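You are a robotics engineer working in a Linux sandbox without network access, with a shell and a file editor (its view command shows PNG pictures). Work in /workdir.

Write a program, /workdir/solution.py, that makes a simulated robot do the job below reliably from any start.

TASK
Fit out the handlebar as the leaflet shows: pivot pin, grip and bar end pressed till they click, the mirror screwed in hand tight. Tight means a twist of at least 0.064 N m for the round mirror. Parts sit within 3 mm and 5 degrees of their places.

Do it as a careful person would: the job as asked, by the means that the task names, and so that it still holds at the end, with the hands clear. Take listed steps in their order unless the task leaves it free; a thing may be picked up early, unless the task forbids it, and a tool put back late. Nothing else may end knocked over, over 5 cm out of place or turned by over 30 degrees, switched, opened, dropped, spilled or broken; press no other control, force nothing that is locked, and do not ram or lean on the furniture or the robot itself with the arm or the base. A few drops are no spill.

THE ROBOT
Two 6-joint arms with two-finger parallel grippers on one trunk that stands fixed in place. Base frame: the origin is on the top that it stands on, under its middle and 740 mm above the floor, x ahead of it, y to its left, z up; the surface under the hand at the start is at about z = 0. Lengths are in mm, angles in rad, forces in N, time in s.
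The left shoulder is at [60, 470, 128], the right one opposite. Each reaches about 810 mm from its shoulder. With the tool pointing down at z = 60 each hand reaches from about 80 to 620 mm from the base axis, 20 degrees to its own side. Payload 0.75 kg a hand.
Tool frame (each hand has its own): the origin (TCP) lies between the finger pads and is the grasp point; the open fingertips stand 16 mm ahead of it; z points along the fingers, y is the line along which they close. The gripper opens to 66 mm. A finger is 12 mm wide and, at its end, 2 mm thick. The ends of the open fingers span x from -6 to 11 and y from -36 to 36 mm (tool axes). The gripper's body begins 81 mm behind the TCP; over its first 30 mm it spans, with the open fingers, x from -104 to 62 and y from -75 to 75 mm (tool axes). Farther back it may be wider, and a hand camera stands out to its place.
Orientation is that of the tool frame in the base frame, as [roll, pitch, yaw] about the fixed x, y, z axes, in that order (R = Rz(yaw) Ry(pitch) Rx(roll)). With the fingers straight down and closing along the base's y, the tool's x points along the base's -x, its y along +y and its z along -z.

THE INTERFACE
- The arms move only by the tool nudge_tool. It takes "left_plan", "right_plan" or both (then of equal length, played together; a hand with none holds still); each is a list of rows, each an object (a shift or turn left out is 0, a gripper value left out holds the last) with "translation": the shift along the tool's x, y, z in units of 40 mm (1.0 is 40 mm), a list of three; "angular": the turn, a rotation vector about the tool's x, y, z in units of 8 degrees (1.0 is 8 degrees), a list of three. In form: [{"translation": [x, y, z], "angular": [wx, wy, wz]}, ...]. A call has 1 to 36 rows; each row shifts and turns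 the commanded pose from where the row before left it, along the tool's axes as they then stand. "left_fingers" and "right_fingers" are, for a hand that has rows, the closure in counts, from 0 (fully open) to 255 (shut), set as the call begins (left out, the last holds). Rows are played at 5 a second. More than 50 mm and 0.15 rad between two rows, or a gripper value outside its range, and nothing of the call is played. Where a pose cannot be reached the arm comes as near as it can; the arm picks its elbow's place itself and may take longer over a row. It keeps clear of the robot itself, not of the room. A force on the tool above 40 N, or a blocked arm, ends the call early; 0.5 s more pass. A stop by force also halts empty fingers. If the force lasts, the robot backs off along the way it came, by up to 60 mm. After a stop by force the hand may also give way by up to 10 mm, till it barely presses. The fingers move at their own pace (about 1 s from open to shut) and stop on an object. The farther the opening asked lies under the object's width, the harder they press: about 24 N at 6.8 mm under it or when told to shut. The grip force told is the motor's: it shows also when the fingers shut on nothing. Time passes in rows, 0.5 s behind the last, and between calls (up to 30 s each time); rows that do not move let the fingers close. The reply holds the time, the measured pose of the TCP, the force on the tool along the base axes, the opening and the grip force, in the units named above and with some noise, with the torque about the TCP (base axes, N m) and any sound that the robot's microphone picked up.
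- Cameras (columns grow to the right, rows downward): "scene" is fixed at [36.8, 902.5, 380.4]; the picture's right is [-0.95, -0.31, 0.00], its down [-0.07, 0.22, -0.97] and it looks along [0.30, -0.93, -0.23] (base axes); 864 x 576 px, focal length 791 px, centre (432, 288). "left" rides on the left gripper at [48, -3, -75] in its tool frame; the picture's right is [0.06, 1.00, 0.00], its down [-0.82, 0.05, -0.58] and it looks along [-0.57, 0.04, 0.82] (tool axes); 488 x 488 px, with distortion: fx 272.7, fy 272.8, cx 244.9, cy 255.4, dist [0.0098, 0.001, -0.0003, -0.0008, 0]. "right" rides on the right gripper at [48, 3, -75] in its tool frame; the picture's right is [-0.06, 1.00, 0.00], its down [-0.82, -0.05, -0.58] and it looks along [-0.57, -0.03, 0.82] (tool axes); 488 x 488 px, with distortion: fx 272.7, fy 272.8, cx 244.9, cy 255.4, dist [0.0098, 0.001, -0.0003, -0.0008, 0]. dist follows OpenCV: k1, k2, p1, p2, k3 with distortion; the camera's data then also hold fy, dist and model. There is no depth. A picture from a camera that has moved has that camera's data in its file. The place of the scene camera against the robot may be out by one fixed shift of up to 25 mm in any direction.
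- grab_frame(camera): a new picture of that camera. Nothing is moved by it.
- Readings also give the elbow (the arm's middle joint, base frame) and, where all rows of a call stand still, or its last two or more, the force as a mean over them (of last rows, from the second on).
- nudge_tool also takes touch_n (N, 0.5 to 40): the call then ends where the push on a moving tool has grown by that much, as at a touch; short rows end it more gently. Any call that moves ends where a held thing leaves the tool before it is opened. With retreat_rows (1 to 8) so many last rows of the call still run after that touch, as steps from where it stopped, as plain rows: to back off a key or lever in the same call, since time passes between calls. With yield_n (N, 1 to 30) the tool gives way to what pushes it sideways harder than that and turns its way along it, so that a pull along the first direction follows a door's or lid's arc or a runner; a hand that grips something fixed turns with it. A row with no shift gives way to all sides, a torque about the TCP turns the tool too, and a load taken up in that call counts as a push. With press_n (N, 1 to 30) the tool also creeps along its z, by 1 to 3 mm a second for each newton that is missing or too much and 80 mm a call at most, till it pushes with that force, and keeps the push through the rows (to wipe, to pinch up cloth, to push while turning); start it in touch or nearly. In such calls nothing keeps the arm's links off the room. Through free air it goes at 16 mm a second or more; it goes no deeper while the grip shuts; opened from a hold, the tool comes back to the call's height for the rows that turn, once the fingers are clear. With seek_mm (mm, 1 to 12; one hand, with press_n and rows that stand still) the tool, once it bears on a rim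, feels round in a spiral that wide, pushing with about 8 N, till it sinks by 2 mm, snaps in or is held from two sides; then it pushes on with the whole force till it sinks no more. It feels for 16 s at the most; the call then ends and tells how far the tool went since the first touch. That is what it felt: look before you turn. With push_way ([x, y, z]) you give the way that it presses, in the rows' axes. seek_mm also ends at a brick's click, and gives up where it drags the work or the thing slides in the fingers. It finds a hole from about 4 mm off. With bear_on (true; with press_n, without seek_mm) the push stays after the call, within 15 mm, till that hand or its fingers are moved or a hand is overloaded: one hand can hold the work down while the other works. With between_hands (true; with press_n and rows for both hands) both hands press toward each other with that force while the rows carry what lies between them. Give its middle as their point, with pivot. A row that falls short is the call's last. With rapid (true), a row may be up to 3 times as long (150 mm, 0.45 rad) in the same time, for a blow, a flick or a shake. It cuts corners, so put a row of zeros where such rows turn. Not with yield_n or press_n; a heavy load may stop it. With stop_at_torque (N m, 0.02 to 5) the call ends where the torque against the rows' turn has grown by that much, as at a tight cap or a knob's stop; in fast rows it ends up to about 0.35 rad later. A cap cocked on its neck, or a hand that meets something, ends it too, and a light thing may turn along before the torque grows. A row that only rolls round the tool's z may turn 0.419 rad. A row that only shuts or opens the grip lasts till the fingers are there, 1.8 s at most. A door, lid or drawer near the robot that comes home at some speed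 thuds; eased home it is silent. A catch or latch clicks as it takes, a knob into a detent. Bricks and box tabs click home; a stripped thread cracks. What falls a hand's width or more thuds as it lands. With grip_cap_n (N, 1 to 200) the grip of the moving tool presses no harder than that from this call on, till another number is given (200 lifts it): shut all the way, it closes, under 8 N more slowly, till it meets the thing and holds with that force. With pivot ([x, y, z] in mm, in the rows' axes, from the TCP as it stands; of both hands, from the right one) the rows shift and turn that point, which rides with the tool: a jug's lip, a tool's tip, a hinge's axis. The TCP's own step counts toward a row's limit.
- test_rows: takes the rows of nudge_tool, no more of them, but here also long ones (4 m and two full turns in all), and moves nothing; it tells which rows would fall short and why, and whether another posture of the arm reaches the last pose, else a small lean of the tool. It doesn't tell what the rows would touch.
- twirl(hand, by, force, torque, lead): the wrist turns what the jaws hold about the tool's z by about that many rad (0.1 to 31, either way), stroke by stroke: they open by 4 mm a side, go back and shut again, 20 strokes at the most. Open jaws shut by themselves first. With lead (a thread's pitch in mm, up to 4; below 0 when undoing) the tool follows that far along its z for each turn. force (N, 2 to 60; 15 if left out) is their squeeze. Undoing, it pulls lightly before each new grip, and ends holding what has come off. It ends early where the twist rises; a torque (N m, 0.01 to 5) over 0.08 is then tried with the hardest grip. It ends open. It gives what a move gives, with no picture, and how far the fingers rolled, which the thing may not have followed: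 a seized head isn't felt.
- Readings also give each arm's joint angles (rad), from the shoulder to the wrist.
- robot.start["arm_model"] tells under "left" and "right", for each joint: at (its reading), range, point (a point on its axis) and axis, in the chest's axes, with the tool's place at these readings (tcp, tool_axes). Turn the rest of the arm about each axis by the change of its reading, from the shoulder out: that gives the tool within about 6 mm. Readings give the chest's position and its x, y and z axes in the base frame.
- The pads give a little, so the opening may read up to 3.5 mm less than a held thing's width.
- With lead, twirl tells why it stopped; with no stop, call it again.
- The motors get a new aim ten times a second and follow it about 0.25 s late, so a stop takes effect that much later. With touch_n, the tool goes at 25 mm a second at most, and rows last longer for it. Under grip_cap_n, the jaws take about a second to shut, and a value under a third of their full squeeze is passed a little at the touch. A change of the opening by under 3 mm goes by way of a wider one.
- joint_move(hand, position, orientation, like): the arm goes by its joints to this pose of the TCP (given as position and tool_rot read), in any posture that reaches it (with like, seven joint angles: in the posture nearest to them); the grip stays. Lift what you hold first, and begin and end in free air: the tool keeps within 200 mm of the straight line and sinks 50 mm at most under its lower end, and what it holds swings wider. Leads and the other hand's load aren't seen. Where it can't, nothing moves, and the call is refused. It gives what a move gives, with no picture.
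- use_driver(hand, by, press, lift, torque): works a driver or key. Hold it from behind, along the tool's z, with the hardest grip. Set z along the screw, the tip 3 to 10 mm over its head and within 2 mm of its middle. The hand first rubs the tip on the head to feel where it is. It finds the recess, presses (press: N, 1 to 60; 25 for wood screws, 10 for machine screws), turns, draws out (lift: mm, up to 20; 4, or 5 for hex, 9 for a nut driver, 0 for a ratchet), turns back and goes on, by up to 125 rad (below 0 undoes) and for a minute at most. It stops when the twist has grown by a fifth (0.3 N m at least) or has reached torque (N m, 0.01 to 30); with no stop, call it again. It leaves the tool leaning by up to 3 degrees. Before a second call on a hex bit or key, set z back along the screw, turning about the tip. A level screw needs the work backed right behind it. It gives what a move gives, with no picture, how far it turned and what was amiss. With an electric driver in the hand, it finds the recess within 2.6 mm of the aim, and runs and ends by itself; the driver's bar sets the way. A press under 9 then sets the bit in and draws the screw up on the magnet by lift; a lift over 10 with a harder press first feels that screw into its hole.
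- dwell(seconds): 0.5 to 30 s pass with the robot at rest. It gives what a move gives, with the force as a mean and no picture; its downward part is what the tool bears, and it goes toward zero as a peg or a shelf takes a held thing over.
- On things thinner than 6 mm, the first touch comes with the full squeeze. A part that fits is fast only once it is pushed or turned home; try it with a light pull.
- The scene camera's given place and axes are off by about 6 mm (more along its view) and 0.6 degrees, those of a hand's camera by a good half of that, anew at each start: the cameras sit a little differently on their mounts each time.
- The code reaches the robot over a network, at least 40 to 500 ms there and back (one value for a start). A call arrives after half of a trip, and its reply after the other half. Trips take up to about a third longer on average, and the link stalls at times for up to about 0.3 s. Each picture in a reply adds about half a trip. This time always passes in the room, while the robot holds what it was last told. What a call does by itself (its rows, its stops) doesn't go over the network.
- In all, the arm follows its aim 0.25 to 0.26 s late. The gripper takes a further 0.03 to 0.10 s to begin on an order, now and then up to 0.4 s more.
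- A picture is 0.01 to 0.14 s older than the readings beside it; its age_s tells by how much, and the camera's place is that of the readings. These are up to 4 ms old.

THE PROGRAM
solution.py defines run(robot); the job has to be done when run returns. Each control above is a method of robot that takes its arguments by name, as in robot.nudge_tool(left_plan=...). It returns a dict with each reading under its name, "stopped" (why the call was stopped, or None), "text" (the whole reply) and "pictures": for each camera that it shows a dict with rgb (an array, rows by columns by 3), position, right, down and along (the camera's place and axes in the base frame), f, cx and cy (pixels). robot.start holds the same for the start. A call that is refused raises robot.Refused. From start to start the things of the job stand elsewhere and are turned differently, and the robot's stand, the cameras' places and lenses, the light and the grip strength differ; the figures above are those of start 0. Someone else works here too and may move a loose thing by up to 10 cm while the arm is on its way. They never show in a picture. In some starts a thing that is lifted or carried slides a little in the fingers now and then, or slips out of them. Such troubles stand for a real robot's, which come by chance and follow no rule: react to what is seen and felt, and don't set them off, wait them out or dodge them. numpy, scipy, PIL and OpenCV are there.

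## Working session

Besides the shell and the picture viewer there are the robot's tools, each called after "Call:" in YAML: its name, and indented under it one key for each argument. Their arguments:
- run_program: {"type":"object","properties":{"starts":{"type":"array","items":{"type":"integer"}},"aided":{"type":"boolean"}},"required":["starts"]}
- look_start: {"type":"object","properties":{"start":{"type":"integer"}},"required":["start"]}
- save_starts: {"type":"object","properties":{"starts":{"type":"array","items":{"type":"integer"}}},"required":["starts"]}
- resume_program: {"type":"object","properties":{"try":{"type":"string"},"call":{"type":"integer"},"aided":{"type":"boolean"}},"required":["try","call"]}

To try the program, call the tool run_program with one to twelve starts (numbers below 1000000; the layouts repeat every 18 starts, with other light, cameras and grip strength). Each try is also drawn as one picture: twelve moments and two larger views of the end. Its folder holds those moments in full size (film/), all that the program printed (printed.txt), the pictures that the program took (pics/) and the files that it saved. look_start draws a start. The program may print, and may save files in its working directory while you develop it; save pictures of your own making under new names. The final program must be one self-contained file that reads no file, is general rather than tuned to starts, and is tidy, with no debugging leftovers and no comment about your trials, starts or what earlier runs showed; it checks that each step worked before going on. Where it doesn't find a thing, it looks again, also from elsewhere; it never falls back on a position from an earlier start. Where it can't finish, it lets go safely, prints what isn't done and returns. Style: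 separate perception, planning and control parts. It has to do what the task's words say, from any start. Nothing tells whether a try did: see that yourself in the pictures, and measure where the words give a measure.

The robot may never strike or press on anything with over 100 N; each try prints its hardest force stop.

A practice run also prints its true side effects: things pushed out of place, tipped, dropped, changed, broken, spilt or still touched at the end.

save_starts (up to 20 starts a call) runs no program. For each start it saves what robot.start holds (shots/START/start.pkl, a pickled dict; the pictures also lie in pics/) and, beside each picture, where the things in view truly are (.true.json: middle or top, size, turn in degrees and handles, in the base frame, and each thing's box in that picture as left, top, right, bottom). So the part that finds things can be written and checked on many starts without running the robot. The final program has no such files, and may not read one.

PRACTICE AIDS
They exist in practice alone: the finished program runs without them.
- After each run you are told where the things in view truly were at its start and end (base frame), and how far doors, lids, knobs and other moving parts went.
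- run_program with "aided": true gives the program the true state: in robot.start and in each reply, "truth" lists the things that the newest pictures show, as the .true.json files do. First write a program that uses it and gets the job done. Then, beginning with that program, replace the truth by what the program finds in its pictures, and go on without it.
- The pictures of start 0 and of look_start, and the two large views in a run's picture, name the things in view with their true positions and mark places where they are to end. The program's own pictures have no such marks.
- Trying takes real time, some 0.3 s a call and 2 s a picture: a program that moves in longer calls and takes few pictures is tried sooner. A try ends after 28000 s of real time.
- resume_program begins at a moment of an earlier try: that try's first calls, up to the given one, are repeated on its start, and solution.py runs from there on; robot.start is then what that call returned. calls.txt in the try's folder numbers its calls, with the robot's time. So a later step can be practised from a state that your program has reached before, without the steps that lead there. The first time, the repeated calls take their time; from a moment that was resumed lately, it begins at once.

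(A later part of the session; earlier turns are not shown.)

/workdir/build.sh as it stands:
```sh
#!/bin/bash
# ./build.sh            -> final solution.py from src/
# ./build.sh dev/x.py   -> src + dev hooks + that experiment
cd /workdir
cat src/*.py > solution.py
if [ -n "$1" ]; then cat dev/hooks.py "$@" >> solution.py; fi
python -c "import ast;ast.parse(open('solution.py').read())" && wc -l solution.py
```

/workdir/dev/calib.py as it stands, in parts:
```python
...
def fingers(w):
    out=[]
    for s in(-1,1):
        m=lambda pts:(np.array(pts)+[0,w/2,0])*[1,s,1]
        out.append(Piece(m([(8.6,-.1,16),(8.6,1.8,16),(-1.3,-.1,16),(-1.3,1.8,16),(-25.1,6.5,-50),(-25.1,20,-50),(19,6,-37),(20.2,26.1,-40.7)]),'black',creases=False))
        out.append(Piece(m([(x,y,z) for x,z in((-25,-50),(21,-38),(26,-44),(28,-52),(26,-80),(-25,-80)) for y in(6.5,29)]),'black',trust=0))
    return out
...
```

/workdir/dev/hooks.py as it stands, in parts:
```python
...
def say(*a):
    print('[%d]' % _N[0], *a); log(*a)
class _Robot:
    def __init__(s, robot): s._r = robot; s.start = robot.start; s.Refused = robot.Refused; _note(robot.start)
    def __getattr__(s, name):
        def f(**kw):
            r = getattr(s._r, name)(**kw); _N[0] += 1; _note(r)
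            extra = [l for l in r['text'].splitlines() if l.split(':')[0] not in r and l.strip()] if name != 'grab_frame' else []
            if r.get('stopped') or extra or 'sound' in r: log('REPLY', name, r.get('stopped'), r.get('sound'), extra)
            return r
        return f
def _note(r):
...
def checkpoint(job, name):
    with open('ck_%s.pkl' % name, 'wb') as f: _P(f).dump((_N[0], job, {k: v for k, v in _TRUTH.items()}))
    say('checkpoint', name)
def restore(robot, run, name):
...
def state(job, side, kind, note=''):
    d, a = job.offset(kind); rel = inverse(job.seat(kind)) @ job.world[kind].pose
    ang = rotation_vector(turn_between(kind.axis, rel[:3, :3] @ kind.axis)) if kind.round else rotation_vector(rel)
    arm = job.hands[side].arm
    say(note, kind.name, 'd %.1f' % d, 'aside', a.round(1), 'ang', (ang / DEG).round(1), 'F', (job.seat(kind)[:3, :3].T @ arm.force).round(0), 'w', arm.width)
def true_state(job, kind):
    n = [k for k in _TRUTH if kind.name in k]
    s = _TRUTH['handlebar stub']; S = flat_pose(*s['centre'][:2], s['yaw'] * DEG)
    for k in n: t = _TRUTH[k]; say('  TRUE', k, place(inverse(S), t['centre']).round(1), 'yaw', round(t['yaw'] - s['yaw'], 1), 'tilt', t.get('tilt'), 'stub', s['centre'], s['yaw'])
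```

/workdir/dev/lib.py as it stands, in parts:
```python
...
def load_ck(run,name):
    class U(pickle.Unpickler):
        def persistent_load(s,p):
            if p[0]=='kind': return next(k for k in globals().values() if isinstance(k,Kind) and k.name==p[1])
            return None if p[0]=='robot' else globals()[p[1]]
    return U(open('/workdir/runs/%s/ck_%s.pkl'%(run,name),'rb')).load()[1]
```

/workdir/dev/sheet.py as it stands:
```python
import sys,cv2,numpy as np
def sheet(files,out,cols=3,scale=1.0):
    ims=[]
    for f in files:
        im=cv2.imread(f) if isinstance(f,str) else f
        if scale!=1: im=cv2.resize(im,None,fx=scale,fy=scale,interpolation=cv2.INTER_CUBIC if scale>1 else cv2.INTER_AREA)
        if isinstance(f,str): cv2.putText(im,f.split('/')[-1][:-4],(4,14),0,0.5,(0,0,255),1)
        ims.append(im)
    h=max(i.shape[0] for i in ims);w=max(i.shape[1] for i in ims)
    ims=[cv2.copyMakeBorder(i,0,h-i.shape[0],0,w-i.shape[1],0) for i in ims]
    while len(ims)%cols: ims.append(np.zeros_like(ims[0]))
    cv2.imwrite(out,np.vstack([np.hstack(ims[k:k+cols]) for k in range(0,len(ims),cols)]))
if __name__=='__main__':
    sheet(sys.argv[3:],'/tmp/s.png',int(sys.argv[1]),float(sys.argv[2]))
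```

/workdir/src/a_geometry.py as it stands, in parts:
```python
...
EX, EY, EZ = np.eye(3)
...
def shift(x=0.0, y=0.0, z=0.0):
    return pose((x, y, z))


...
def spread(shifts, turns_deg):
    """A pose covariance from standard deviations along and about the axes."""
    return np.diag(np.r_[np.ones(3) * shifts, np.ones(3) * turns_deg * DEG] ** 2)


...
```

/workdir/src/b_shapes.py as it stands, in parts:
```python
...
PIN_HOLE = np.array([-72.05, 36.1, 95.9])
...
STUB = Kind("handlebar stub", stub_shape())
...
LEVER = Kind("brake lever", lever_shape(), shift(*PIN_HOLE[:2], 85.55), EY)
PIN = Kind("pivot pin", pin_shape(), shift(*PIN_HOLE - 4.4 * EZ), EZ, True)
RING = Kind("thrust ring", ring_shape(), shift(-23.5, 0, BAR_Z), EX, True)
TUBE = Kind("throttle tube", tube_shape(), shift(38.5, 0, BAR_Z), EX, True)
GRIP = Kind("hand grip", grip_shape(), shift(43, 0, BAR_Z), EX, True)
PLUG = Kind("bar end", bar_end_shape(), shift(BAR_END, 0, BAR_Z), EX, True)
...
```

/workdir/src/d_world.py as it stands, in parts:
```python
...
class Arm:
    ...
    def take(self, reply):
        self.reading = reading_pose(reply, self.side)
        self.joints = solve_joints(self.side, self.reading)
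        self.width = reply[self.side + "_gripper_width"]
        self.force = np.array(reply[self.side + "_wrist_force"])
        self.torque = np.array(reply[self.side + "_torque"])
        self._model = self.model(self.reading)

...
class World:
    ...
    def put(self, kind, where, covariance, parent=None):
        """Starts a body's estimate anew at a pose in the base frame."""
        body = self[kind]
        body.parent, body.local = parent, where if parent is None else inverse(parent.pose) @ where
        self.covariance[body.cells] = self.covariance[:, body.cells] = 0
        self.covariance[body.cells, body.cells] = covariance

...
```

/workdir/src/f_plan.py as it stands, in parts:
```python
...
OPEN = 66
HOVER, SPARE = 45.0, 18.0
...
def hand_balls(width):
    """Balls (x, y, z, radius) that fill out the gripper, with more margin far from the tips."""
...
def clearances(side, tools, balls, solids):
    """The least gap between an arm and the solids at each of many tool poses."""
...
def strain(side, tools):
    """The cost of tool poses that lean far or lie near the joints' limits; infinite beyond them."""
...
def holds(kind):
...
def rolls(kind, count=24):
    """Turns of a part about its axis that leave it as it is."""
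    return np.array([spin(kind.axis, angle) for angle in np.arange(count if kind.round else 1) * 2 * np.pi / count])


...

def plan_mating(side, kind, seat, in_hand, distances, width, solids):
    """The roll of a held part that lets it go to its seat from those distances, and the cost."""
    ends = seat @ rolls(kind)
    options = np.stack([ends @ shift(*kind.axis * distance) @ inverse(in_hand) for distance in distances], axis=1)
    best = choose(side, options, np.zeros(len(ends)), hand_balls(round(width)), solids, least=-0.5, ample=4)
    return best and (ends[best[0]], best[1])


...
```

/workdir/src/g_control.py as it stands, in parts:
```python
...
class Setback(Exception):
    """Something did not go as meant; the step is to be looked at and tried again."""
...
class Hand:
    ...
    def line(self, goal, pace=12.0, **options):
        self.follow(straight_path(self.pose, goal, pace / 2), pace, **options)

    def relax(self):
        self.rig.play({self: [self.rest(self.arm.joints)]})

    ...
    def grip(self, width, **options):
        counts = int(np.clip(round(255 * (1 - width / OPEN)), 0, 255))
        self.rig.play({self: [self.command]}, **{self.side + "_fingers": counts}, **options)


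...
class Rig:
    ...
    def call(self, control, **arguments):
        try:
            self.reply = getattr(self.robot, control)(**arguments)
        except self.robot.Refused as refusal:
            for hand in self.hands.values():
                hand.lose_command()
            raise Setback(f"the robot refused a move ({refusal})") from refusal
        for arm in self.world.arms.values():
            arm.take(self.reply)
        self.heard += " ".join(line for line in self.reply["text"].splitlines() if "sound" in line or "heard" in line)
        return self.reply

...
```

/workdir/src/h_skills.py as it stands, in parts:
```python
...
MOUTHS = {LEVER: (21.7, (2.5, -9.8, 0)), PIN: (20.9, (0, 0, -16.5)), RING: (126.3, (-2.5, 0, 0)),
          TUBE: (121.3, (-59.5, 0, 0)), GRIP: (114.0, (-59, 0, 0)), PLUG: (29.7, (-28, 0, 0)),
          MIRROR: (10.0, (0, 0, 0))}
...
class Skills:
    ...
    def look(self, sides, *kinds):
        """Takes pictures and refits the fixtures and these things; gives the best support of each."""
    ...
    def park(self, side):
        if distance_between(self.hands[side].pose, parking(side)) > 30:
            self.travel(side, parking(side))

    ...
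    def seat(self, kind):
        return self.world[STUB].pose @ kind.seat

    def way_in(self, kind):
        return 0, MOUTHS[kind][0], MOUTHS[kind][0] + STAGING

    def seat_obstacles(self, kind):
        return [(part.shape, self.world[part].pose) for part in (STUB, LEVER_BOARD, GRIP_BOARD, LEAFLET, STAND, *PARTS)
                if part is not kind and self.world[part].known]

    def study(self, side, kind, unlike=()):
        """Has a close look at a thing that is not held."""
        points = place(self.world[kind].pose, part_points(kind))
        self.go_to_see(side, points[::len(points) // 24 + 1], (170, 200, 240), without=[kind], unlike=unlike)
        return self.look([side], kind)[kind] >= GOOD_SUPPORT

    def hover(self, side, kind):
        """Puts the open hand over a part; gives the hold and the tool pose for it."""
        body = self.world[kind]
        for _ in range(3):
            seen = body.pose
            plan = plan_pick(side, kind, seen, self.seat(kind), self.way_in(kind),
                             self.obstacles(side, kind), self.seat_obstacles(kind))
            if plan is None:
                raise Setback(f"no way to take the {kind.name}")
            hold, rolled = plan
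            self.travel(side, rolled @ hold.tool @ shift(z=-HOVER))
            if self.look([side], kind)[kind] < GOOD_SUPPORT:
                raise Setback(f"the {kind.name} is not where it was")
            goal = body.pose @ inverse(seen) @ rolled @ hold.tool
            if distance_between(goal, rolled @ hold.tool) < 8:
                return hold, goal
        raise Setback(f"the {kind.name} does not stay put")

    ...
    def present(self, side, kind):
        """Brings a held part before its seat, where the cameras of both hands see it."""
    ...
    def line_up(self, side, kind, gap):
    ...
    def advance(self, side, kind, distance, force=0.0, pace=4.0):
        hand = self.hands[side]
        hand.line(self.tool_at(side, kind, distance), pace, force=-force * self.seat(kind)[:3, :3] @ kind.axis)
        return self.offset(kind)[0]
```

Call:
resume_program:
  try: "012_start10"
  call: 126
  aided: true

```text
start 10: the program ran to its end; ended at 324 s after 56 calls; force stops 0; side effects: none; picture: runs/014_start10/film.png
truly, at the start (base frame, mm): handlebar stub middle [328.0, -48.0, 57.0], turned -90.0 degrees; brake lever middle [141.0, 172.0, 6.0], turned -70.0 degrees; blue thrust ring middle [181.0, -341.0, 30.0], turned -35.0 degrees; throttle tube middle [271.0, -372.0, 31.0], turned -53.0 degrees; pivot pin middle [453.0, 64.0, 17.0], turned 176.0 degrees; hand grip middle [351.0, -343.0, 35.0], turned 118.0 degrees; red bar end middle [215.0, -437.0, 29.0], turned 110.0 degrees; round mirror middle [387.0, 296.0, 95.0], turned -89.0 degrees; lever board middle [301.0, 294.0, 17.0], turned -89.0 degrees; grip board middle [290.0, -365.0, 12.0], turned -70.0 degrees; teal t-shirt middle [213.0, 732.0, 40.0], its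 own corners (two of the hem, then the upper outer ends) [[278.0, 752.0, 6.0], [266.0, 762.0, 6.0], [298.0, 727.0, 5.0], [249.0, 847.0, 44.0]], the middle of its top edge [165.0, 764.0, 80.0], 12% lying open; washing basket middle [343.0, 734.0, 43.0], turned -90.0 degrees; teal t-shirt middle [465.0, 742.0, 38.0], its own corners (two of the hem, then the upper outer ends) [[337.0, 791.0, 6.0], [407.0, 634.0, 6.0], [484.0, 661.0, 18.0], [428.0, 795.0, 5.0]], the middle of its top edge [508.0, 660.0, 8.0], 13% lying open
truly, at the end (base frame, mm): handlebar stub middle [259.0, -17.0, 57.0], turned -80.0 degrees; brake lever middle [305.0, -11.0, 82.0], turned -83.0 degrees; blue thrust ring middle [181.0, -341.0, 30.0], turned -35.0 degrees; throttle tube middle [271.0, -372.0, 31.0], turned -53.0 degrees; pivot pin middle [282.0, 60.0, 90.0], turned 93.0 degrees; hand grip middle [351.0, -343.0, 35.0], turned 118.0 degrees; red bar end middle [215.0, -437.0, 29.0], turned 110.0 degrees; round mirror middle [387.0, 296.0, 95.0], turned -89.0 degrees; lever board middle [301.0, 294.0, 17.0], turned -89.0 degrees; handlebar leaflet middle [601.0, -67.0, 133.0], turned -91.0 degrees; grip board middle [290.0, -365.0, 12.0], turned -70.0 degrees
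[132] [453.05  64.01  17.23]
[144] width 11.3 [[ 1.    0.   -0.    3.35]
 [ 0.   -1.   -0.   -0.  ]
 [-0.   -0.   -1.   24.87]
 [ 0.    0.    0.    1.  ]]
[154]  pivot pin d 30.7 aside [-0.3 -0.3  0. ] ang [-0.1  0.6  0. ] F [-3. -1. -2.] w 11.7
[163]  pivot pin d 22.8 aside [-0.1 -0.2  0. ] ang [-0.1  0.6  0. ] F [-5. -2. -3.] w 11.7
[163] checkpoint lined
[164] to 17 pivot pin d 20.6 aside [ 1.1 -0.1  0. ] ang [ 0.2 -0.2  0. ] F [9. 3. 1.] w 11.7
[165] to 12 pivot pin d 13.9 aside [0.6 0.6 0. ] ang [-0.1  0.1  0. ] F [-3. -2.  5.] w 11.7
[166] to 6 pivot pin d 7.9 aside [0.4 0.3 0. ] ang [-0.1  0.1  0. ] F [-1. -0.  9.] w 11.7
[169] seen pivot pin d 7.6 aside [0.4 0.8 0. ] ang [0.1 0.1 0. ] F [-1. -1.  9.] w 11.7
[169]   TRUE pivot pin [-71.7  37.   98. ] yaw 174.0 tilt 3 stub [259.0, -17.0, 57.0] -80.0
[169]   TRUE brake lever [ 2.1 46.3 82. ] yaw -4.0 tilt 2 stub [259.0, -17.0, 57.0] -80.0
[170] push 0 pivot pin d 2.2 aside [0.7 0.6 0. ] ang [ 0.1 -0.   0. ] F [ 0.  1. 10.] w 11.7
[171] push 5 pivot pin d -0.2 aside [0.4 0.3 0. ] ang [-0.1 -0.   0. ] F [ 0.  0. 14.] w 11.7
[172] push 10 pivot pin d -0.4 aside [0.2 0.2 0. ] ang [-0.1 -0.   0. ] F [ 6.  2. 17.] w 11.7
[173] push 15 pivot pin d -0.6 aside [ 0.1 -0.   0. ] ang [ 0.1 -0.2  0. ] F [ 9.  3. 18.] w 11.7
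[176] seen pivot pin d -0.7 aside [-0.  -0.2  0. ] ang [ 0.  -0.3  0. ] F [ 7.  3. 18.] w 11.7
[176]   TRUE pivot pin [-71.8  36.   90. ] yaw 173.0 tilt 0 stub [259.0, -17.0, 57.0] -80.0
[176]   TRUE brake lever [ 2.1 46.3 82. ] yaw -3.0 tilt 2 stub [259.0, -17.0, 57.0] -80.0
[177] relaxed pivot pin d -0.7 aside [-0.  -0.2  0. ] ang [ 0.  -0.3  0. ] F [-4. -2. -2.] w 11.7
[182] released pivot pin d -1.1 aside [0. 0. 0.] ang [ 0.2 -0.5  0. ] F [ 0.  1. -0.] w 25.7
[182]   TRUE pivot pin [-71.8  36.   90. ] yaw 173.0 tilt 0 stub [259.0, -17.0, 57.0] -80.0
[182] checkpoint pin
```

```bash
cd /workdir && cut -c1-170 runs/014_start10/log.txt | grep -v "TRUE\| d " | head -50; ls runs/014_start10/ov/*.jpg | xargs -n1 basename | tr '\n' ' '; grep -rn "sound\|heard\|click" runs/014_start10/printed.txt runs/014_start10/calls.txt | head
```

```text
[126 0s] restore diff [ 0.29  0.09 -0.81  0.   -0.    0.  ]
[126 0s] restore diff [ 0.14  0.16  0.07  0.   -0.    0.  ]
[132 18s]   see 132_l pivot pin sup 0.74 n 28 moved [-1.1 -0.9 -0.6] [-0.   0.1  0.1]
[132 18s] [453.05  64.01  17.23]
[135 30s]   see 135_l pivot pin sup 0.73 n 26 moved [ 0.2  0.1 -0.3] [0. 0. 0.]
[137 33s]   settle left True 0 from [ 0.7 -0.9 -0.3] [ 0.  -0.2 -0. ] to [ 0.7 -0.9 -0.3] [ 0.  -0.2 -0. ] trim [ 0.  -0.1 -4.6 -0.   3.2  0.2]
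[142 41s]   settle left False 4 from [ 1.3 -0.1 -1.5] [ 0.1  0.2 -0.1] to [ 0.2 -1.2 -2.7] [ 0.5 -0.3 -0.1] trim [ 0.  -0.1 -0.6  0.7  0.6  0.2]
[144 47s] width 11.3 [[ 1.    0.   -0.    3.35]
 [ 0.   -1.   -0.   -0.  ]
 [-0.   -0.   -1.   24.87]
 [ 0.    0.    0.    1.  ]]
[149 73s]   see 149_l handlebar stub sup 0.85 n 497 moved [ 0.6 -0.7  1.1] [-0.3 -0.2 -0. ]
[149 74s]   see 149_r handlebar stub sup 0.76 n 298 moved [ 1.4  3.4 -0.5] [ 0.7 -0.2 -0.1]
[149 74s]   see 149_l pivot pin sup 0.77 n 21 moved [-0.9  0.1 -0.6] [ 0.1  1.2 -0. ]
[149 74s]   see 149_r pivot pin sup 0.55 n 19 moved [ 0.7 -0.   1.5] [0.1 0.  0. ]
[151 82s]   settle left True 1 from [-0.4 -1.2 -0.6] [-0.2 -0.  -0.1] to [ 0.1 -0.2 -1.4] [-0.6  0.1 -0.1] trim [ 0.  -0.1 -0.6  0.7 -0.4  0.2]
[154 87s]   see 154_l handlebar stub sup 0.85 n 512 moved [ 0.3  0.2 -0.1] [ 0.  -0.1  0. ]
[154 87s]   see 154_r handlebar stub sup 0.76 n 303 moved [-0.1  0.2  0.1] [-0.   0.   0.1]
[154 87s]   see 154_l pivot pin sup 0.65 n 25 moved [-0.1 -0.1 -0.2] [-0.1  0.2 -0. ]
[154 88s]   see 154_r pivot pin sup 0.62 n 18 moved [0.1 0.  0.3] [ 0.1 -0.   0. ]
[157 94s]   see 157_l handlebar stub sup 0.84 n 515 moved [-0.1 -0.1 -0.1] [-0. -0. -0.]
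[157 94s]   see 157_r handlebar stub sup 0.74 n 304 moved [-0.  0.  0.] [0.  0.  0.1]
[157 95s]   see 157_l pivot pin sup 0.63 n 25 moved [-0.1 -0.  -0.1] [-0.   0.1 -0. ]
[157 95s]   see 157_r pivot pin sup 0.61 n 18 moved [0.1 0.  0.2] [0. 0. 0.]
[160 104s]   settle left True 2 from [-0.5 -0.9 -0.9] [ 0.1 -0.1 -0.1] to [-0.2 -0.1  1. ] [-0.7  0.3 -0. ] trim [ 0.  -1.1 -0.6  0.7 -2.4  0.2]
[163 109s]   see 163_l handlebar stub sup 0.83 n 521 moved [0.  0.2 0.2] [-0.  -0.1 -0. ]
[163 110s]   see 163_r handlebar stub sup 0.76 n 298 moved [ 0.   0.  -0.1] [ 0. -0.  0.]
[163 110s]   see 163_l pivot pin sup 0.69 n 25 moved [-0.1 -0.  -0.1] [-0.   0.2 -0. ]
[163 110s]   see 163_r pivot pin sup 0.54 n 19 moved [ 0.1 -0.   0.2] [-0. -0. -0.]
[163 110s] checkpoint lined
[169 125s]   see 169_l handlebar stub sup 0.81 n 509 moved [ 0.1 -0.6  0.3] [-0.  -0.1 -0. ]
[169 125s]   see 169_r handlebar stub sup 0.75 n 290 moved [-0.1  0.1 -0. ] [ 0. -0.  0.]
[169 125s]   see 169_l pivot pin sup 0.69 n 17 moved [-0. -0. -0.] [0.  0.1 0. ]
[169 125s]   see 169_l brake lever sup 0.73 n 82 moved [ 0.1 -0.3 -0.1] [-2.  -0.3  0. ]
[169 125s]   see 169_r brake lever sup 0.63 n 81 moved [-0.1 -0.2 -0.2] [ 0.5 -0.  -0. ]
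[176 142s]   see 176_l handlebar stub sup 0.79 n 510 moved [0.1 0.2 0. ] [ 0.1 -0.1  0. ]
[176 142s]   see 176_r handlebar stub sup 0.73 n 282 moved [-0.   0.1 -0.1] [ 0. -0.  0.]
[176 143s]   see 176_l pivot pin sup 0.94 n 10 moved [-0. -0. -0.] [ 0.  0. -0.]
[176 143s]   see 176_l brake lever sup 0.85 n 45 moved [-0.  -0.  -0.2] [-0.6  0.  -0. ]
[176 143s]   see 176_r brake lever sup 0.61 n 82 moved [-0.  -0.  -0.1] [ 0.3 -0.   0. ]
[182 154s]   see 182_l handlebar stub sup 0.85 n 491 moved [0.2 0.2 0. ] [-0.  -0.1  0. ]
[182 155s]   see 182_r handlebar stub sup 0.74 n 290 moved [-0.  0. -0.] [0. 0. 0.]
[182 155s]   see 182_l pivot pin sup 0.92 n 14 moved [ 0.2 -0.6 -0.4] [ 0.1  0.1 -0. ]
[182 155s]   see 182_r pivot pin sup 0.63 n 10 moved [-0.  -0.  -0.1] [-0.  0.  0.]
[182 155s] checkpoint pin
132_l.jpg 135_l.jpg 149_l.jpg 149_r.jpg 154_l.jpg 154_r.jpg 157_l.jpg 157_r.jpg 163_l.jpg 163_r.jpg 169_l.jpg 169_r.jpg 176_l.jpg 176_r.jpg 182_l.jpg 182_r.jpg 
```

```bash
cd /workdir && python - <<'EOF'
p='/workdir/dev/hooks.py'; s=open(p).read()
old=s[s.index("            extra = ["):s.index("            return r\n")]
new='''            extra = [l for l in r['text'].splitlines() if not l.startswith(_USUAL) and l.strip()] if name != 'grab_frame' else []
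            keys = {k: v for k, v in r.items() if not k.startswith(_USUAL) and k not in ('text', 'pictures', 'truth') and v is not None}
            if extra or (keys and name != 'grab_frame'): say('REPLY', name, keys, extra)
'''
s=s.replace(old,new).replace("class _Robot:","_USUAL = tuple(a + b for a in ('left_', 'right_') for b in ('position', 'tool_rot', 'wrist_force', 'torque', 'gripper_width', 'finger_force', 'joint angles', 'elbow')) + ('time_s', 'chest')\nclass _Robot:")
open(p,'w').write(s)
EOF
cat > dev/x4.py <<'EOF'
def run(robot):
    robot = _Robot(robot); job = restore(robot, '014_start10', 'lined'); w = job.world
    side, kind = 'left', PIN; hand = job.hands[side]
    for d in (17, 12, 6, 3, 1.5):
        job.advance(side, kind, d); state(job, side, kind, 'to %d' % d)
    print(job.rig.reply['text'])
    for f in (0, 3, 6, 10):
        job.advance(side, kind, 0, f); state(job, side, kind, 'push %d' % f)
    hand.relax(); state(job, side, kind, 'relaxed')
    job.advance(side, kind, 0, -6); state(job, side, kind, 'pull')
    job.advance(side, kind, 0, 3); hand.relax()
    hand.grip(hand.arm.width + 14); w.put(kind, w[kind].pose, spread(1.5, 2), w[STUB])
    hand.line(hand.pose @ shift(z=-HOVER), pace=8); hand.grip(OPEN)
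    job.look(['left', 'right'], kind); state(job, side, kind, 'released'); true_state(job, kind)
    job.park('left'); checkpoint(job, 'pin')
    side, kind = 'right', RING; hand = job.hands[side]
    job.study(side, kind); job.take(side, kind); say('width', hand.arm.width, w[kind].local)
    job.present(side, kind); job.line_up(side, kind, 8); state(job, side, kind); job.line_up(side, kind, 2.5); state(job, side, kind)
    checkpoint(job, 'lined')
    for d in (122, 110, 60, 10, 0):
        job.advance(side, kind, d, pace=4 if d > 100 else 10); state(job, side, kind, 'to %d' % d)
    job.advance(side, kind, 0, 4); state(job, side, kind, 'push')
    job.look(['left', 'right'], kind); state(job, side, kind, 'seen'); true_state(job, kind)
    hand.relax(); state(job, side, kind, 'relaxed')
    hand.grip(hand.arm.width + 14); w.put(kind, w[kind].pose, spread(1.5, 2), w[STUB])
    hand.line(hand.pose @ shift(z=-HOVER), pace=8); hand.grip(OPEN)
    job.look(['left', 'right'], kind); state(job, side, kind, 'released'); true_state(job, kind)
    checkpoint(job, 'ring')
EOF
./build.sh dev/x4.py
```

```text
1716 solution.py
```

Call:
resume_program:
  try: "014_start10"
  call: 163
  aided: true

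```text
start 10: the program crashed; ended at 357 s after 33 calls; force stops 0; side effects: bar ring is still touched; picture: runs/015_start10/film.png
truly, at the start (base frame, mm): handlebar stub middle [328.0, -48.0, 57.0], turned -90.0 degrees; brake lever middle [141.0, 172.0, 6.0], turned -70.0 degrees; blue thrust ring middle [181.0, -341.0, 30.0], turned -35.0 degrees; throttle tube middle [271.0, -372.0, 31.0], turned -53.0 degrees; pivot pin middle [453.0, 64.0, 17.0], turned 176.0 degrees; hand grip middle [351.0, -343.0, 35.0], turned 118.0 degrees; red bar end middle [215.0, -437.0, 29.0], turned 110.0 degrees; round mirror middle [387.0, 296.0, 95.0], turned -89.0 degrees; lever board middle [301.0, 294.0, 17.0], turned -89.0 degrees; grip board middle [290.0, -365.0, 12.0], turned -70.0 degrees; teal t-shirt middle [213.0, 732.0, 40.0], its own corners (two of the hem, then the upper outer ends) [[278.0, 752.0, 6.0], [266.0, 762.0, 6.0], [298.0, 727.0, 5.0], [249.0, 847.0, 44.0]], the middle of its top edge [165.0, 764.0, 80.0], 12% lying open; washing basket middle [343.0, 734.0, 43.0], turned -90.0 degrees; teal t-shirt middle [465.0, 742.0, 38.0], its own corners (two of the hem, then the upper outer ends) [[337.0, 791.0, 6.0], [407.0, 634.0, 6.0], [484.0, 661.0, 18.0], [428.0, 795.0, 5.0]], the middle of its top edge [508.0, 660.0, 8.0], 13% lying open
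truly, at the end (base frame, mm): handlebar stub middle [259.0, -18.0, 57.0], turned -80.0 degrees; brake lever middle [305.0, -11.0, 82.0], turned -84.0 degrees; blue thrust ring middle [184.0, -339.0, 67.0], turned -161.0 degrees; throttle tube middle [271.0, -372.0, 31.0], turned -160.0 degrees; pivot pin middle [282.0, 60.0, 93.0], turned 93.0 degrees; hand grip middle [350.0, -343.0, 35.0], turned -160.0 degrees; red bar end middle [214.0, -437.0, 29.0], turned 148.0 degrees; round mirror middle [387.0, 296.0, 95.0], turned -89.0 degrees; grip board middle [290.0, -365.0, 12.0], turned -70.0 degrees; lever board middle [301.0, 294.0, 17.0], turned -89.0 degrees; yellow scrap tray middle [228.0, -488.0, -310.0], turned -90.0 degrees; teal t-shirt middle [213.0, 732.0, 40.0], its own corners (two of the hem, then the upper outer ends) [[278.0, 752.0, 6.0], [266.0, 762.0, 6.0], [298.0, 727.0, 5.0], [249.0, 847.0, 44.0]], the middle of its top edge [165.0, 764.0, 80.0], 12% lying open
rn about the tool's z of": [5.061, -1.047]} ["right joints allow a turn about the tool's z of: [5.061, -1.047]"]
[188] REPLY dwell {'left_mean force': [1.17, -0.31, 0.21], 'right_mean force': [1.37, 0.2, 0.46]} ['left_mean force: [1.17, -0.31, 0.21]', 'right_mean force: [1.37, 0.2, 0.46]']
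[190] REPLY nudge_tool {'left_mean force': [1.17, -0.49, 0.27], 'right_mean force': [2.35, 0.81, -1.03], "right joints allow a turn about the tool's z of": [5.061, -1.047]} ['left_mean force: [1.17, -0.49, 0.27]', 'right_mean force: [2.35, 0.81, -1.03]', "right joints allow a turn about the tool's z of: [5.061, -1.047]"]
[191] REPLY nudge_tool {"right joints allow a turn about the tool's z of": [5.061, -0.873]} ["right joints allow a turn about the tool's z of: [5.061, -0.873]"]
[192] REPLY nudge_tool {"right joints allow a turn about the tool's z of": [5.061, -0.873]} ["right joints allow a turn about the tool's z of: [5.061, -0.873]"]
[193] REPLY nudge_tool {"right joints allow a turn about the tool's z of": [5.061, -0.873]} ["right joints allow a turn about the tool's z of: [5.061, -0.873]"]
[194] REPLY nudge_tool {"right joints allow a turn about the tool's z of": [5.061, -0.873]} ["right joints allow a turn about the tool's z of: [5.061, -0.873]"]
[195] REPLY nudge_tool {'left_mean force': [0.84, -0.38, 0.04], 'right_mean force': [-0.55, -0.7, 2.6], "right joints allow a turn about the tool's z of": [5.061, -0.873]} ['left_mean force: [0.84, -0.38, 0.04]', 'right_mean force: [-0.55, -0.7, 2.6]', "right joints allow a turn about the tool's z of: [5.061, -0.873]"]
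[196] REPLY nudge_tool {"right joints allow a turn about the tool's z of": [4.887, -1.047]} ["right joints allow a turn about the tool's z of: [4.887, -1.047]"]
[196] width 34.3 [[ 0.81  0.   -0.59  3.13]
 [ 0.   -1.   -0.   -0.  ]
 [-0.59 -0.   -0.81 11.7 ]
 [ 0.    0.    0.    1.  ]]
Traceback (most recent call last):
  File "solution.py", line 1706, in run
    job.present(side, kind); job.line_up(side, kind, 8); state(job, side, kind); job.line_up(side, kind, 2.5); state(job, side, kind)
    ~~~~~~~~~~~^^^^^^^^^^^^
  File "solution.py", line 1564, in present
    raise Setback(f"the {kind.name} cannot be fitted as it is held")
<run_path>.Setback: the thrust ring cannot be fitted as it is held
```

```bash
cd /workdir && grep -v "REPLY\|  see " runs/015_start10/log.txt | cut -c1-200; grep REPLY runs/015_start10/log.txt | sed "s/.*\] REPLY//" | grep -o "\[['\"].*" | tr ',' '\n' | grep ":" | cut -d: -f1 | sort | uniq -c; sed -n 1,30p runs/015_start10/printed.txt | cut -c1-150 | tail -22
```

```text
[163 89s] restore diff [ 0.28  0.14 -0.    0.    0.    0.  ]
[163 89s] restore diff [ 0.07 -0.02  0.21  0.   -0.    0.  ]
[164 92s] to 17 pivot pin d 20.5 aside [ 0.8 -0.1  0. ] ang [ 0.2 -0.2  0. ] F [10.  3.  2.] w 11.7
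[165 94s] to 12 pivot pin d 13.9 aside [0.7 0.7 0. ] ang [-0.1  0.1  0. ] F [-1. -1.  8.] w 11.7
[166 97s] to 6 pivot pin d 7.6 aside [0.6 0.4 0. ] ang [-0.1  0.2  0. ] F [-0. -0.  9.] w 11.7
[167 99s] to 3 pivot pin d 7.2 aside [0.5 0.5 0. ] ang [ 0.1 -0.4  0. ] F [4. 1. 7.] w 11.7
[168 102s] to 1 pivot pin d 6.1 aside [0.7 0.5 0. ] ang [ 0.1 -0.4  0. ] F [-7. -2.  9.] w 11.7
[169 105s] push 0 pivot pin d 5.7 aside [0.6 0.4 0. ] ang [ 0.  -0.3  0. ] F [-8. -1.  9.] w 11.7
[170 108s] push 3 pivot pin d 1.6 aside [ 0.5 -0.1  0. ] ang [-0.1 -0.1  0. ] F [-1. -0. 11.] w 11.7
[171 110s] push 6 pivot pin d -0.2 aside [ 0.4 -0.1  0. ] ang [-0.1  0.1  0. ] F [ 1.  1. 18.] w 11.7
[172 112s] push 10 pivot pin d -0.4 aside [ 0.3 -0.2  0. ] ang [-0.1  0.1  0. ] F [ 6.  2. 10.] w 11.7
[173 114s] relaxed pivot pin d -0.4 aside [ 0.3 -0.2  0. ] ang [-0.1  0.1  0. ] F [-5. -3. -5.] w 11.7
[174 116s] pull pivot pin d 1.8 aside [ 0.3 -0.3  0. ] ang [0.2 0.1 0. ] F [ 7.  2. -6.] w 11.7
[182 129s] released pivot pin d 2.3 aside [0.3 0.4 0. ] ang [ 0.8 -0.8  0. ] F [0. 1. 0.] w 65.5
[182 129s]   TRUE pivot pin [-72.8  36.2  93. ] yaw 173.0 tilt 1 stub [259.0, -18.0, 57.0] -80.0
[183 134s] checkpoint pin
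[192 157s]   settle right True 1 from [ 0.9 -1.  -1.3] [0.1 0.1 0.1] to [-0.3 -0.4 -0.6] [-0.   0.2  0.2] trim [ 0.6  0.   0.   0.   0.  -0.4]
[194 160s]   settle right True 1 from [-0.3 -0.9 -0.5] [ 0.1  0.  -0.1] to [-0.2 -0.5 -0.2] [ 0.   0.2 -0.2] trim [ 0.9  0.   0.  -0.5  0.   0.6]
[196 165s] width 34.3 [[ 0.81  0.   -0.59  3.13]
 [ 0.   -1.   -0.   -0.  ]
 [-0.59 -0.   -0.81 11.7 ]
 [ 0.    0.    0.    1.  ]]
      2  "left joints allow a turn about the tool's z of
      2  "right joints allow a turn about the tool's z of
      1  'heard
      7  'right_mean force
     15 ["left joints allow a turn about the tool's z of
      7 ["right joints allow a turn about the tool's z of
      7 ['left_mean force
[168] REPLY nudge_tool {"left joints allow a turn about the tool's z of": [4.189, -1.745]} ["left joints allow a turn about the tool's z of: [4.189, -
[168] to 1 pivot pin d 6.1 aside [0.7 0.5 0. ] ang [ 0.1 -0.4  0. ] F [-7. -2.  9.] w 11.7
time_s: 307.5
left_position: [288.6, 59.2, 120.5]
left_tool_rot: [3.121, 0.023, -3.013]
left_wrist_force: [-2.9, 6.4, 8.7]
left_torque: [0.2, 0.11, 0.0]
left_gripper_width: 11.7
left_finger_force: 33.1
left_joint angles: [1.075, 0.424, 0.0, 1.337, -0.028, 1.393, 1.208]
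left_elbow: [145.1, 314.1, 376.9]
right_position: [298.3, -36.7, 174.7]
right_tool_rot: [-3.108, 0.771, -1.309]
right_wrist_force: [-0.1, 0.7, -0.2]
right_torque: [0.0, -0.05, -0.02]
right_gripper_width: 65.9
right_finger_force: 0.0
right_joint angles: [0.838, 0.19, 0.0, 1.696, 0.796, 0.916, -1.375]
right_elbow: [136.9, -384.0, 411.0]
left joints allow a turn about the tool's z of: [4.189, -1.745]
chest position: [-0.1, -0.0, 128.1]
chest axes: [[1.0, 0.0, 0.0001], [0.0, 1.0, 0.0], [-0.0001, 0.0, 1.0]]
```

```bash
cd /workdir && grep heard runs/015_start10/log.txt | cut -c1-400; cat > /tmp/t1.py <<'EOF'
exec(open('/workdir/dev/lib.py').read())
job=load_ck('015_start10','pin'); w=job.world; kind=RING; side='right'
for hold in holds(kind):
    if hold.tool[0,0]<0: continue
    ends=job.seat(kind)@rolls(kind)
    opt=np.stack([ends@shift(*kind.axis*d)@hold.tool for d in job.way_in(kind)],axis=1)
    st=strain(side,opt).max(1); cl=clearances(side,opt.reshape(-1,4,4),hand_balls(round(hold.width+8)),job.seat_obstacles(kind)).reshape(24,3).min(1)
    print(hold.tool[:3,2],np.flatnonzero(np.isfinite(st)),cl[np.isfinite(st)].round(1))
EOF
python /tmp/t1.py
```

```text
[171 110s] REPLY nudge_tool {"left joints allow a turn about the tool's z of": [4.189, -1.745], 'heard': 'snap'} ["left joints allow a turn about the tool's z of: [4.189, -1.745]", 'heard: snap']
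[ 0.5   0.   -0.87] [2 3 4 5 6] [ -3.   -8.  -30.  -44.4 -50. ]
[ 0.26  0.   -0.97] [0 1 2 3 4 5 6 7] [ -1.1  -1.1  -1.1  -9.  -36.  -53.5 -60.1 -55. ]
[ 0.  0. -1.] [ 0  1  2  3  4  5  6  7  8 22 23] [ -0.9  -0.9  -0.9  -0.9 -23.8 -42.4 -48.7 -42.4 -65.4  -0.9  -0.9]
[-0.21  0.   -0.98] [ 0  1  2  3  4  5  6  7 21 22 23] [ -0.8  -0.8  -0.8  -0.8  -0.8  -8.3 -12.3 -25.6  -5.2  -0.8  -0.8]
[-0.41  0.   -0.91] [ 0  1  3  4  5  6 19 20 21 22 23] [-0.6 -0.6 -0.6 -0.6 -1.7 -7.1 -3.  -8.4 -4.3 -0.6 -0.6]
[-0.59  0.   -0.81] [ 0  1 18 19 20 21 22 23] [ -0.2  -0.3 -19.   -8.6 -14.5  -9.5  -1.9  -0.3]
[-0.77  0.   -0.64] [ 0  1 16 17 18 19 20 21 22 23] [ -5.8  -5.8 -32.4 -26.7 -19.3 -24.4 -17.  -22.   -8.   -5.8]
[-0.91  0.   -0.42] [ 0  1 12 13 14 15 16 17 18 19 20 21 22 23] [-32.2 -32.2 -88.4 -83.9 -70.6 -49.4 -32.2 -32.2 -32.2 -32.2 -32.2 -32.2 -32.2 -32.2]
```

```bash
cd /workdir
python - <<'EOF'
p='/workdir/dev/hooks.py'; s=open(p).read()
s=s.replace("'elbow')) + ('time_s', 'chest')","'elbow', 'mean force')) + ('time_s', 'chest', 'left joints allow', 'right joints allow')").replace("say('REPLY', name, keys, extra)","say('REPLY', name, extra or keys)")
open(p,'w').write(s)
p='/workdir/src/g_control.py'; s=open(p).read()
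s=s.replace('''        self.heard += " ".join(line for line in self.reply["text"].splitlines() if "sound" in line or "heard" in line)
''','''        self.heard += str(self.reply.get("heard") or "")
''')
open(p,'w').write(s)
p='/workdir/src/f_plan.py'; s=open(p).read()
s=s.replace("def plan_mating(side, kind, seat, in_hand, distances, width, solids):","def plan_mating(side, kind, seat, in_hand, distances, width, solids, least=0.5):").replace("solids, least=-0.5, ample=4)","solids, least, ample=4)")
open(p,'w').write(s)
p='/workdir/src/h_skills.py'; s=open(p).read()
s=s.replace("return 0, MOUTHS[kind][0]","return 1.5, MOUTHS[kind][0]").replace("""                           self.seat_obstacles(kind))
        if plan is None:
            raise Setback(f"the {kind.name} cannot""","""                           self.seat_obstacles(kind), least=-2.5)
        if plan is None:
            raise Setback(f"the {kind.name} cannot""")
open(p,'w').write(s)
p='/workdir/src/b_shapes.py'; s=open(p).read()
s=s.replace("shift(*PIN_HOLE - 4.4 * EZ)","shift(*PIN_HOLE - 5.6 * EZ)")
open(p,'w').write(s)
EOF
cat > dev/x4.py <<'EOF'
def run(robot):
    robot = _Robot(robot); job = restore(robot, '015_start10', 'pin'); w = job.world
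    for kind, ds, fs in ((RING, (122, 110, 60, 10, 0), (4,)), (TUBE, (117, 112, 100, 60, 10, 0), (4,)), (GRIP, (110, 104, 90, 60, 10, 3, 0), (4, 8, 12, 16, 20)), (PLUG, (26, 20, 10, 3, 0), (4, 8, 12, 16, 20))):
        side = 'right'; hand = job.hands[side]
        job.study(side, kind); job.take(side, kind); say('width', hand.arm.width, w[kind].local[:3, 3], w[kind].local[:3, 0])
        job.present(side, kind); job.line_up(side, kind, 8); job.line_up(side, kind, 2.5); state(job, side, kind)
        checkpoint(job, 'lined_' + kind.name.split()[-1]); job.rig.heard = ''
        for d in ds:
            job.advance(side, kind, d, pace=4 if d > MOUTHS[kind][0] - 20 else 10); state(job, side, kind, 'to %d' % d)
        for f in fs:
            if 'snap' not in job.rig.heard: job.advance(side, kind, 0, f); state(job, side, kind, 'push %d' % f)
        job.look(['left', 'right'], kind); state(job, side, kind, 'seen'); true_state(job, kind)
        hand.relax()
        hand.grip(hand.arm.width + 14); w.put(kind, w[kind].pose, spread(1.5, 2), w[STUB])
        hand.line(hand.pose @ shift(z=-HOVER), pace=8); hand.grip(OPEN)
        job.look(['left', 'right'], kind); state(job, side, kind, 'released'); true_state(job, kind)
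        checkpoint(job, kind.name.split()[-1])
EOF
./build.sh dev/x4.py
```

```text
1705 solution.py
```

Call:
resume_program:
  try: "015_start10"
  call: 183
  aided: true

```text
start 10: the program ran to its end; ended at 667 s after 206 calls; force stops 0; side effects: none; picture: runs/016_start10/film.png
truly, at the start (base frame, mm): handlebar stub middle [328.0, -48.0, 57.0], turned -90.0 degrees; brake lever middle [141.0, 172.0, 6.0], turned -70.0 degrees; blue thrust ring middle [181.0, -341.0, 30.0], turned -35.0 degrees; throttle tube middle [271.0, -372.0, 31.0], turned -53.0 degrees; pivot pin middle [453.0, 64.0, 17.0], turned 176.0 degrees; hand grip middle [351.0, -343.0, 35.0], turned 118.0 degrees; red bar end middle [215.0, -437.0, 29.0], turned 110.0 degrees; round mirror middle [387.0, 296.0, 95.0], turned -89.0 degrees; lever board middle [301.0, 294.0, 17.0], turned -89.0 degrees; grip board middle [290.0, -365.0, 12.0], turned -70.0 degrees; teal t-shirt middle [213.0, 732.0, 40.0], its own corners (two of the hem, then the upper outer ends) [[278.0, 752.0, 6.0], [266.0, 762.0, 6.0], [298.0, 727.0, 5.0], [249.0, 847.0, 44.0]], the middle of its top edge [165.0, 764.0, 80.0], 12% lying open; washing basket middle [343.0, 734.0, 43.0], turned -90.0 degrees; teal t-shirt middle [465.0, 742.0, 38.0], its own corners (two of the hem, then the upper outer ends) [[337.0, 791.0, 6.0], [407.0, 634.0, 6.0], [484.0, 661.0, 18.0], [428.0, 795.0, 5.0]], the middle of its top edge [508.0, 660.0, 8.0], 13% lying open
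truly, at the end (base frame, mm): handlebar stub middle [259.0, -17.0, 57.0], turned -80.0 degrees; brake lever middle [305.0, -11.0, 82.0], turned -84.0 degrees; blue thrust ring middle [255.0, 6.0, 85.0], turned 10.0 degrees; throttle tube middle [266.0, -55.0, 85.0], turned -170.0 degrees; pivot pin middle [282.0, 60.0, 93.0], turned 93.0 degrees; hand grip middle [267.0, -60.0, 85.0], turned -171.0 degrees; red bar end middle [277.0, -116.0, 85.0], turned 23.0 degrees; round mirror middle [387.0, 296.0, 95.0], turned -89.0 degrees; handlebar leaflet middle [601.0, -67.0, 133.0], turned -91.0 degrees; grip board middle [290.0, -365.0, 12.0], turned -70.0 degrees; lever board middle [301.0, 294.0, 17.0], turned -89.0 degrees
1] F [ 1.  0. -1.] w 33.5
[311] checkpoint lined_grip
[312] to 110 hand grip d 109.8 aside [ 0.  -0.7 -1.4] ang [ 0.  -0.2  0.1] F [ 5. -5. -1.] w 33.5
[313] to 104 hand grip d 104.4 aside [ 0.  -0.6 -0.5] ang [ 0. -0.  0.] F [ 4. -4. -2.] w 33.5
[314] to 90 hand grip d 89.8 aside [ 0.  -0.3 -0.8] ang [ 0.  -0.1 -0. ] F [ 5. -5. -1.] w 33.5
[315] to 60 hand grip d 60.5 aside [ 0.  -1.1 -0.7] ang [ 0.  -0.1 -0. ] F [ 5. -5. -0.] w 33.5
[316] to 10 hand grip d 10.7 aside [ 0.   0.3 -1. ] ang [ 0.  -0.1 -0.1] F [ 7. -5. -2.] w 33.5
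[317] to 3 hand grip d 3.2 aside [ 0.  -0.2 -1.2] ang [ 0. -0.  0.] F [ 7. -5. -2.] w 33.5
[318] to 0 hand grip d 2.2 aside [ 0.  -0.  -1.2] ang [ 0.  -0.2 -0.2] F [10. -5. -1.] w 33.5
[319] REPLY nudge_tool ['heard: snap']
[319] push 4 hand grip d 1.1 aside [ 0.  -0.4 -0.7] ang [ 0.  -0.4  0.2] F [18. -8. -0.] w 33.5
[322] seen hand grip d 0.4 aside [ 0.   0.3 -0.9] ang [ 0.  -0.5  0.2] F [17. -8.  2.] w 33.5
[322]   TRUE hand grip [43.7  0.4 85. ] yaw -88.0 tilt 90 stub [259.0, -17.0, 57.0] -80.0
[329] released hand grip d 0.7 aside [ 0.   0.1 -1.1] ang [ 0.  -0.2  0. ] F [-1.  1. -0.] w 65.5
[329]   TRUE hand grip [43.7  0.4 85. ] yaw -90.0 tilt 90 stub [259.0, -17.0, 57.0] -80.0
[329] checkpoint grip
[343] width 29.2 [-10.95  -0.     9.87] [ 1.  0. -0.]
[372]  bar end d 33.1 aside [0.  0.3 0.1] ang [0.  0.5 0.4] F [ 2. -2. -2.] w 29.2
[372] checkpoint lined_end
[373] to 26 bar end d 27.2 aside [ 0.   0.5 -0.5] ang [ 0.  -0.4 -0.1] F [ 8. -7.  1.] w 29.2
[374] to 20 bar end d 25.8 aside [0.  0.1 0.2] ang [ 0.  -0.8  0. ] F [14. -9.  4.] w 29.2
[375] to 10 bar end d 12.8 aside [ 0.  -0.3  0.2] ang [ 0.  -0.7  0. ] F [ 8. -6.  2.] w 29.2
[376] to 3 bar end d 10.3 aside [ 0.  -0.  -1.4] ang [ 0.  -1.1  0.3] F [ 18. -11.   5.] w 29.6
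[377] to 0 bar end d 9.5 aside [ 0.  -0.1 -2. ] ang [ 0.  -1.6  0.5] F [ 23. -14.   5.] w 29.6
[378] push 4 bar end d 5.2 aside [ 0.   0.1 -1.6] ang [ 0.  -0.9  0.1] F [ 20. -12.   2.] w 29.6
[379] REPLY nudge_tool ['heard: snap']
[379] push 8 bar end d 0.8 aside [ 0.  -0.1 -0.2] ang [0.  0.1 0.1] F [22. -7.  7.] w 29.6
[382] seen bar end d 0.8 aside [ 0.   0.1 -0.2] ang [0.  0.2 0.1] F [22. -8.  8.] w 29.6
[382]   TRUE red bar end [100.6   0.5  85. ] yaw 104.0 tilt 92 stub [259.0, -17.0, 57.0] -80.0
[389] released bar end d 0.6 aside [0.  0.1 0.4] ang [0.  0.5 0.2] F [-0.  1. -0.] w 65.9
[389]   TRUE red bar end [100.6   0.5  85. ] yaw 103.0 tilt 92 stub [259.0, -17.0, 57.0] -80.0
[389] checkpoint end
```

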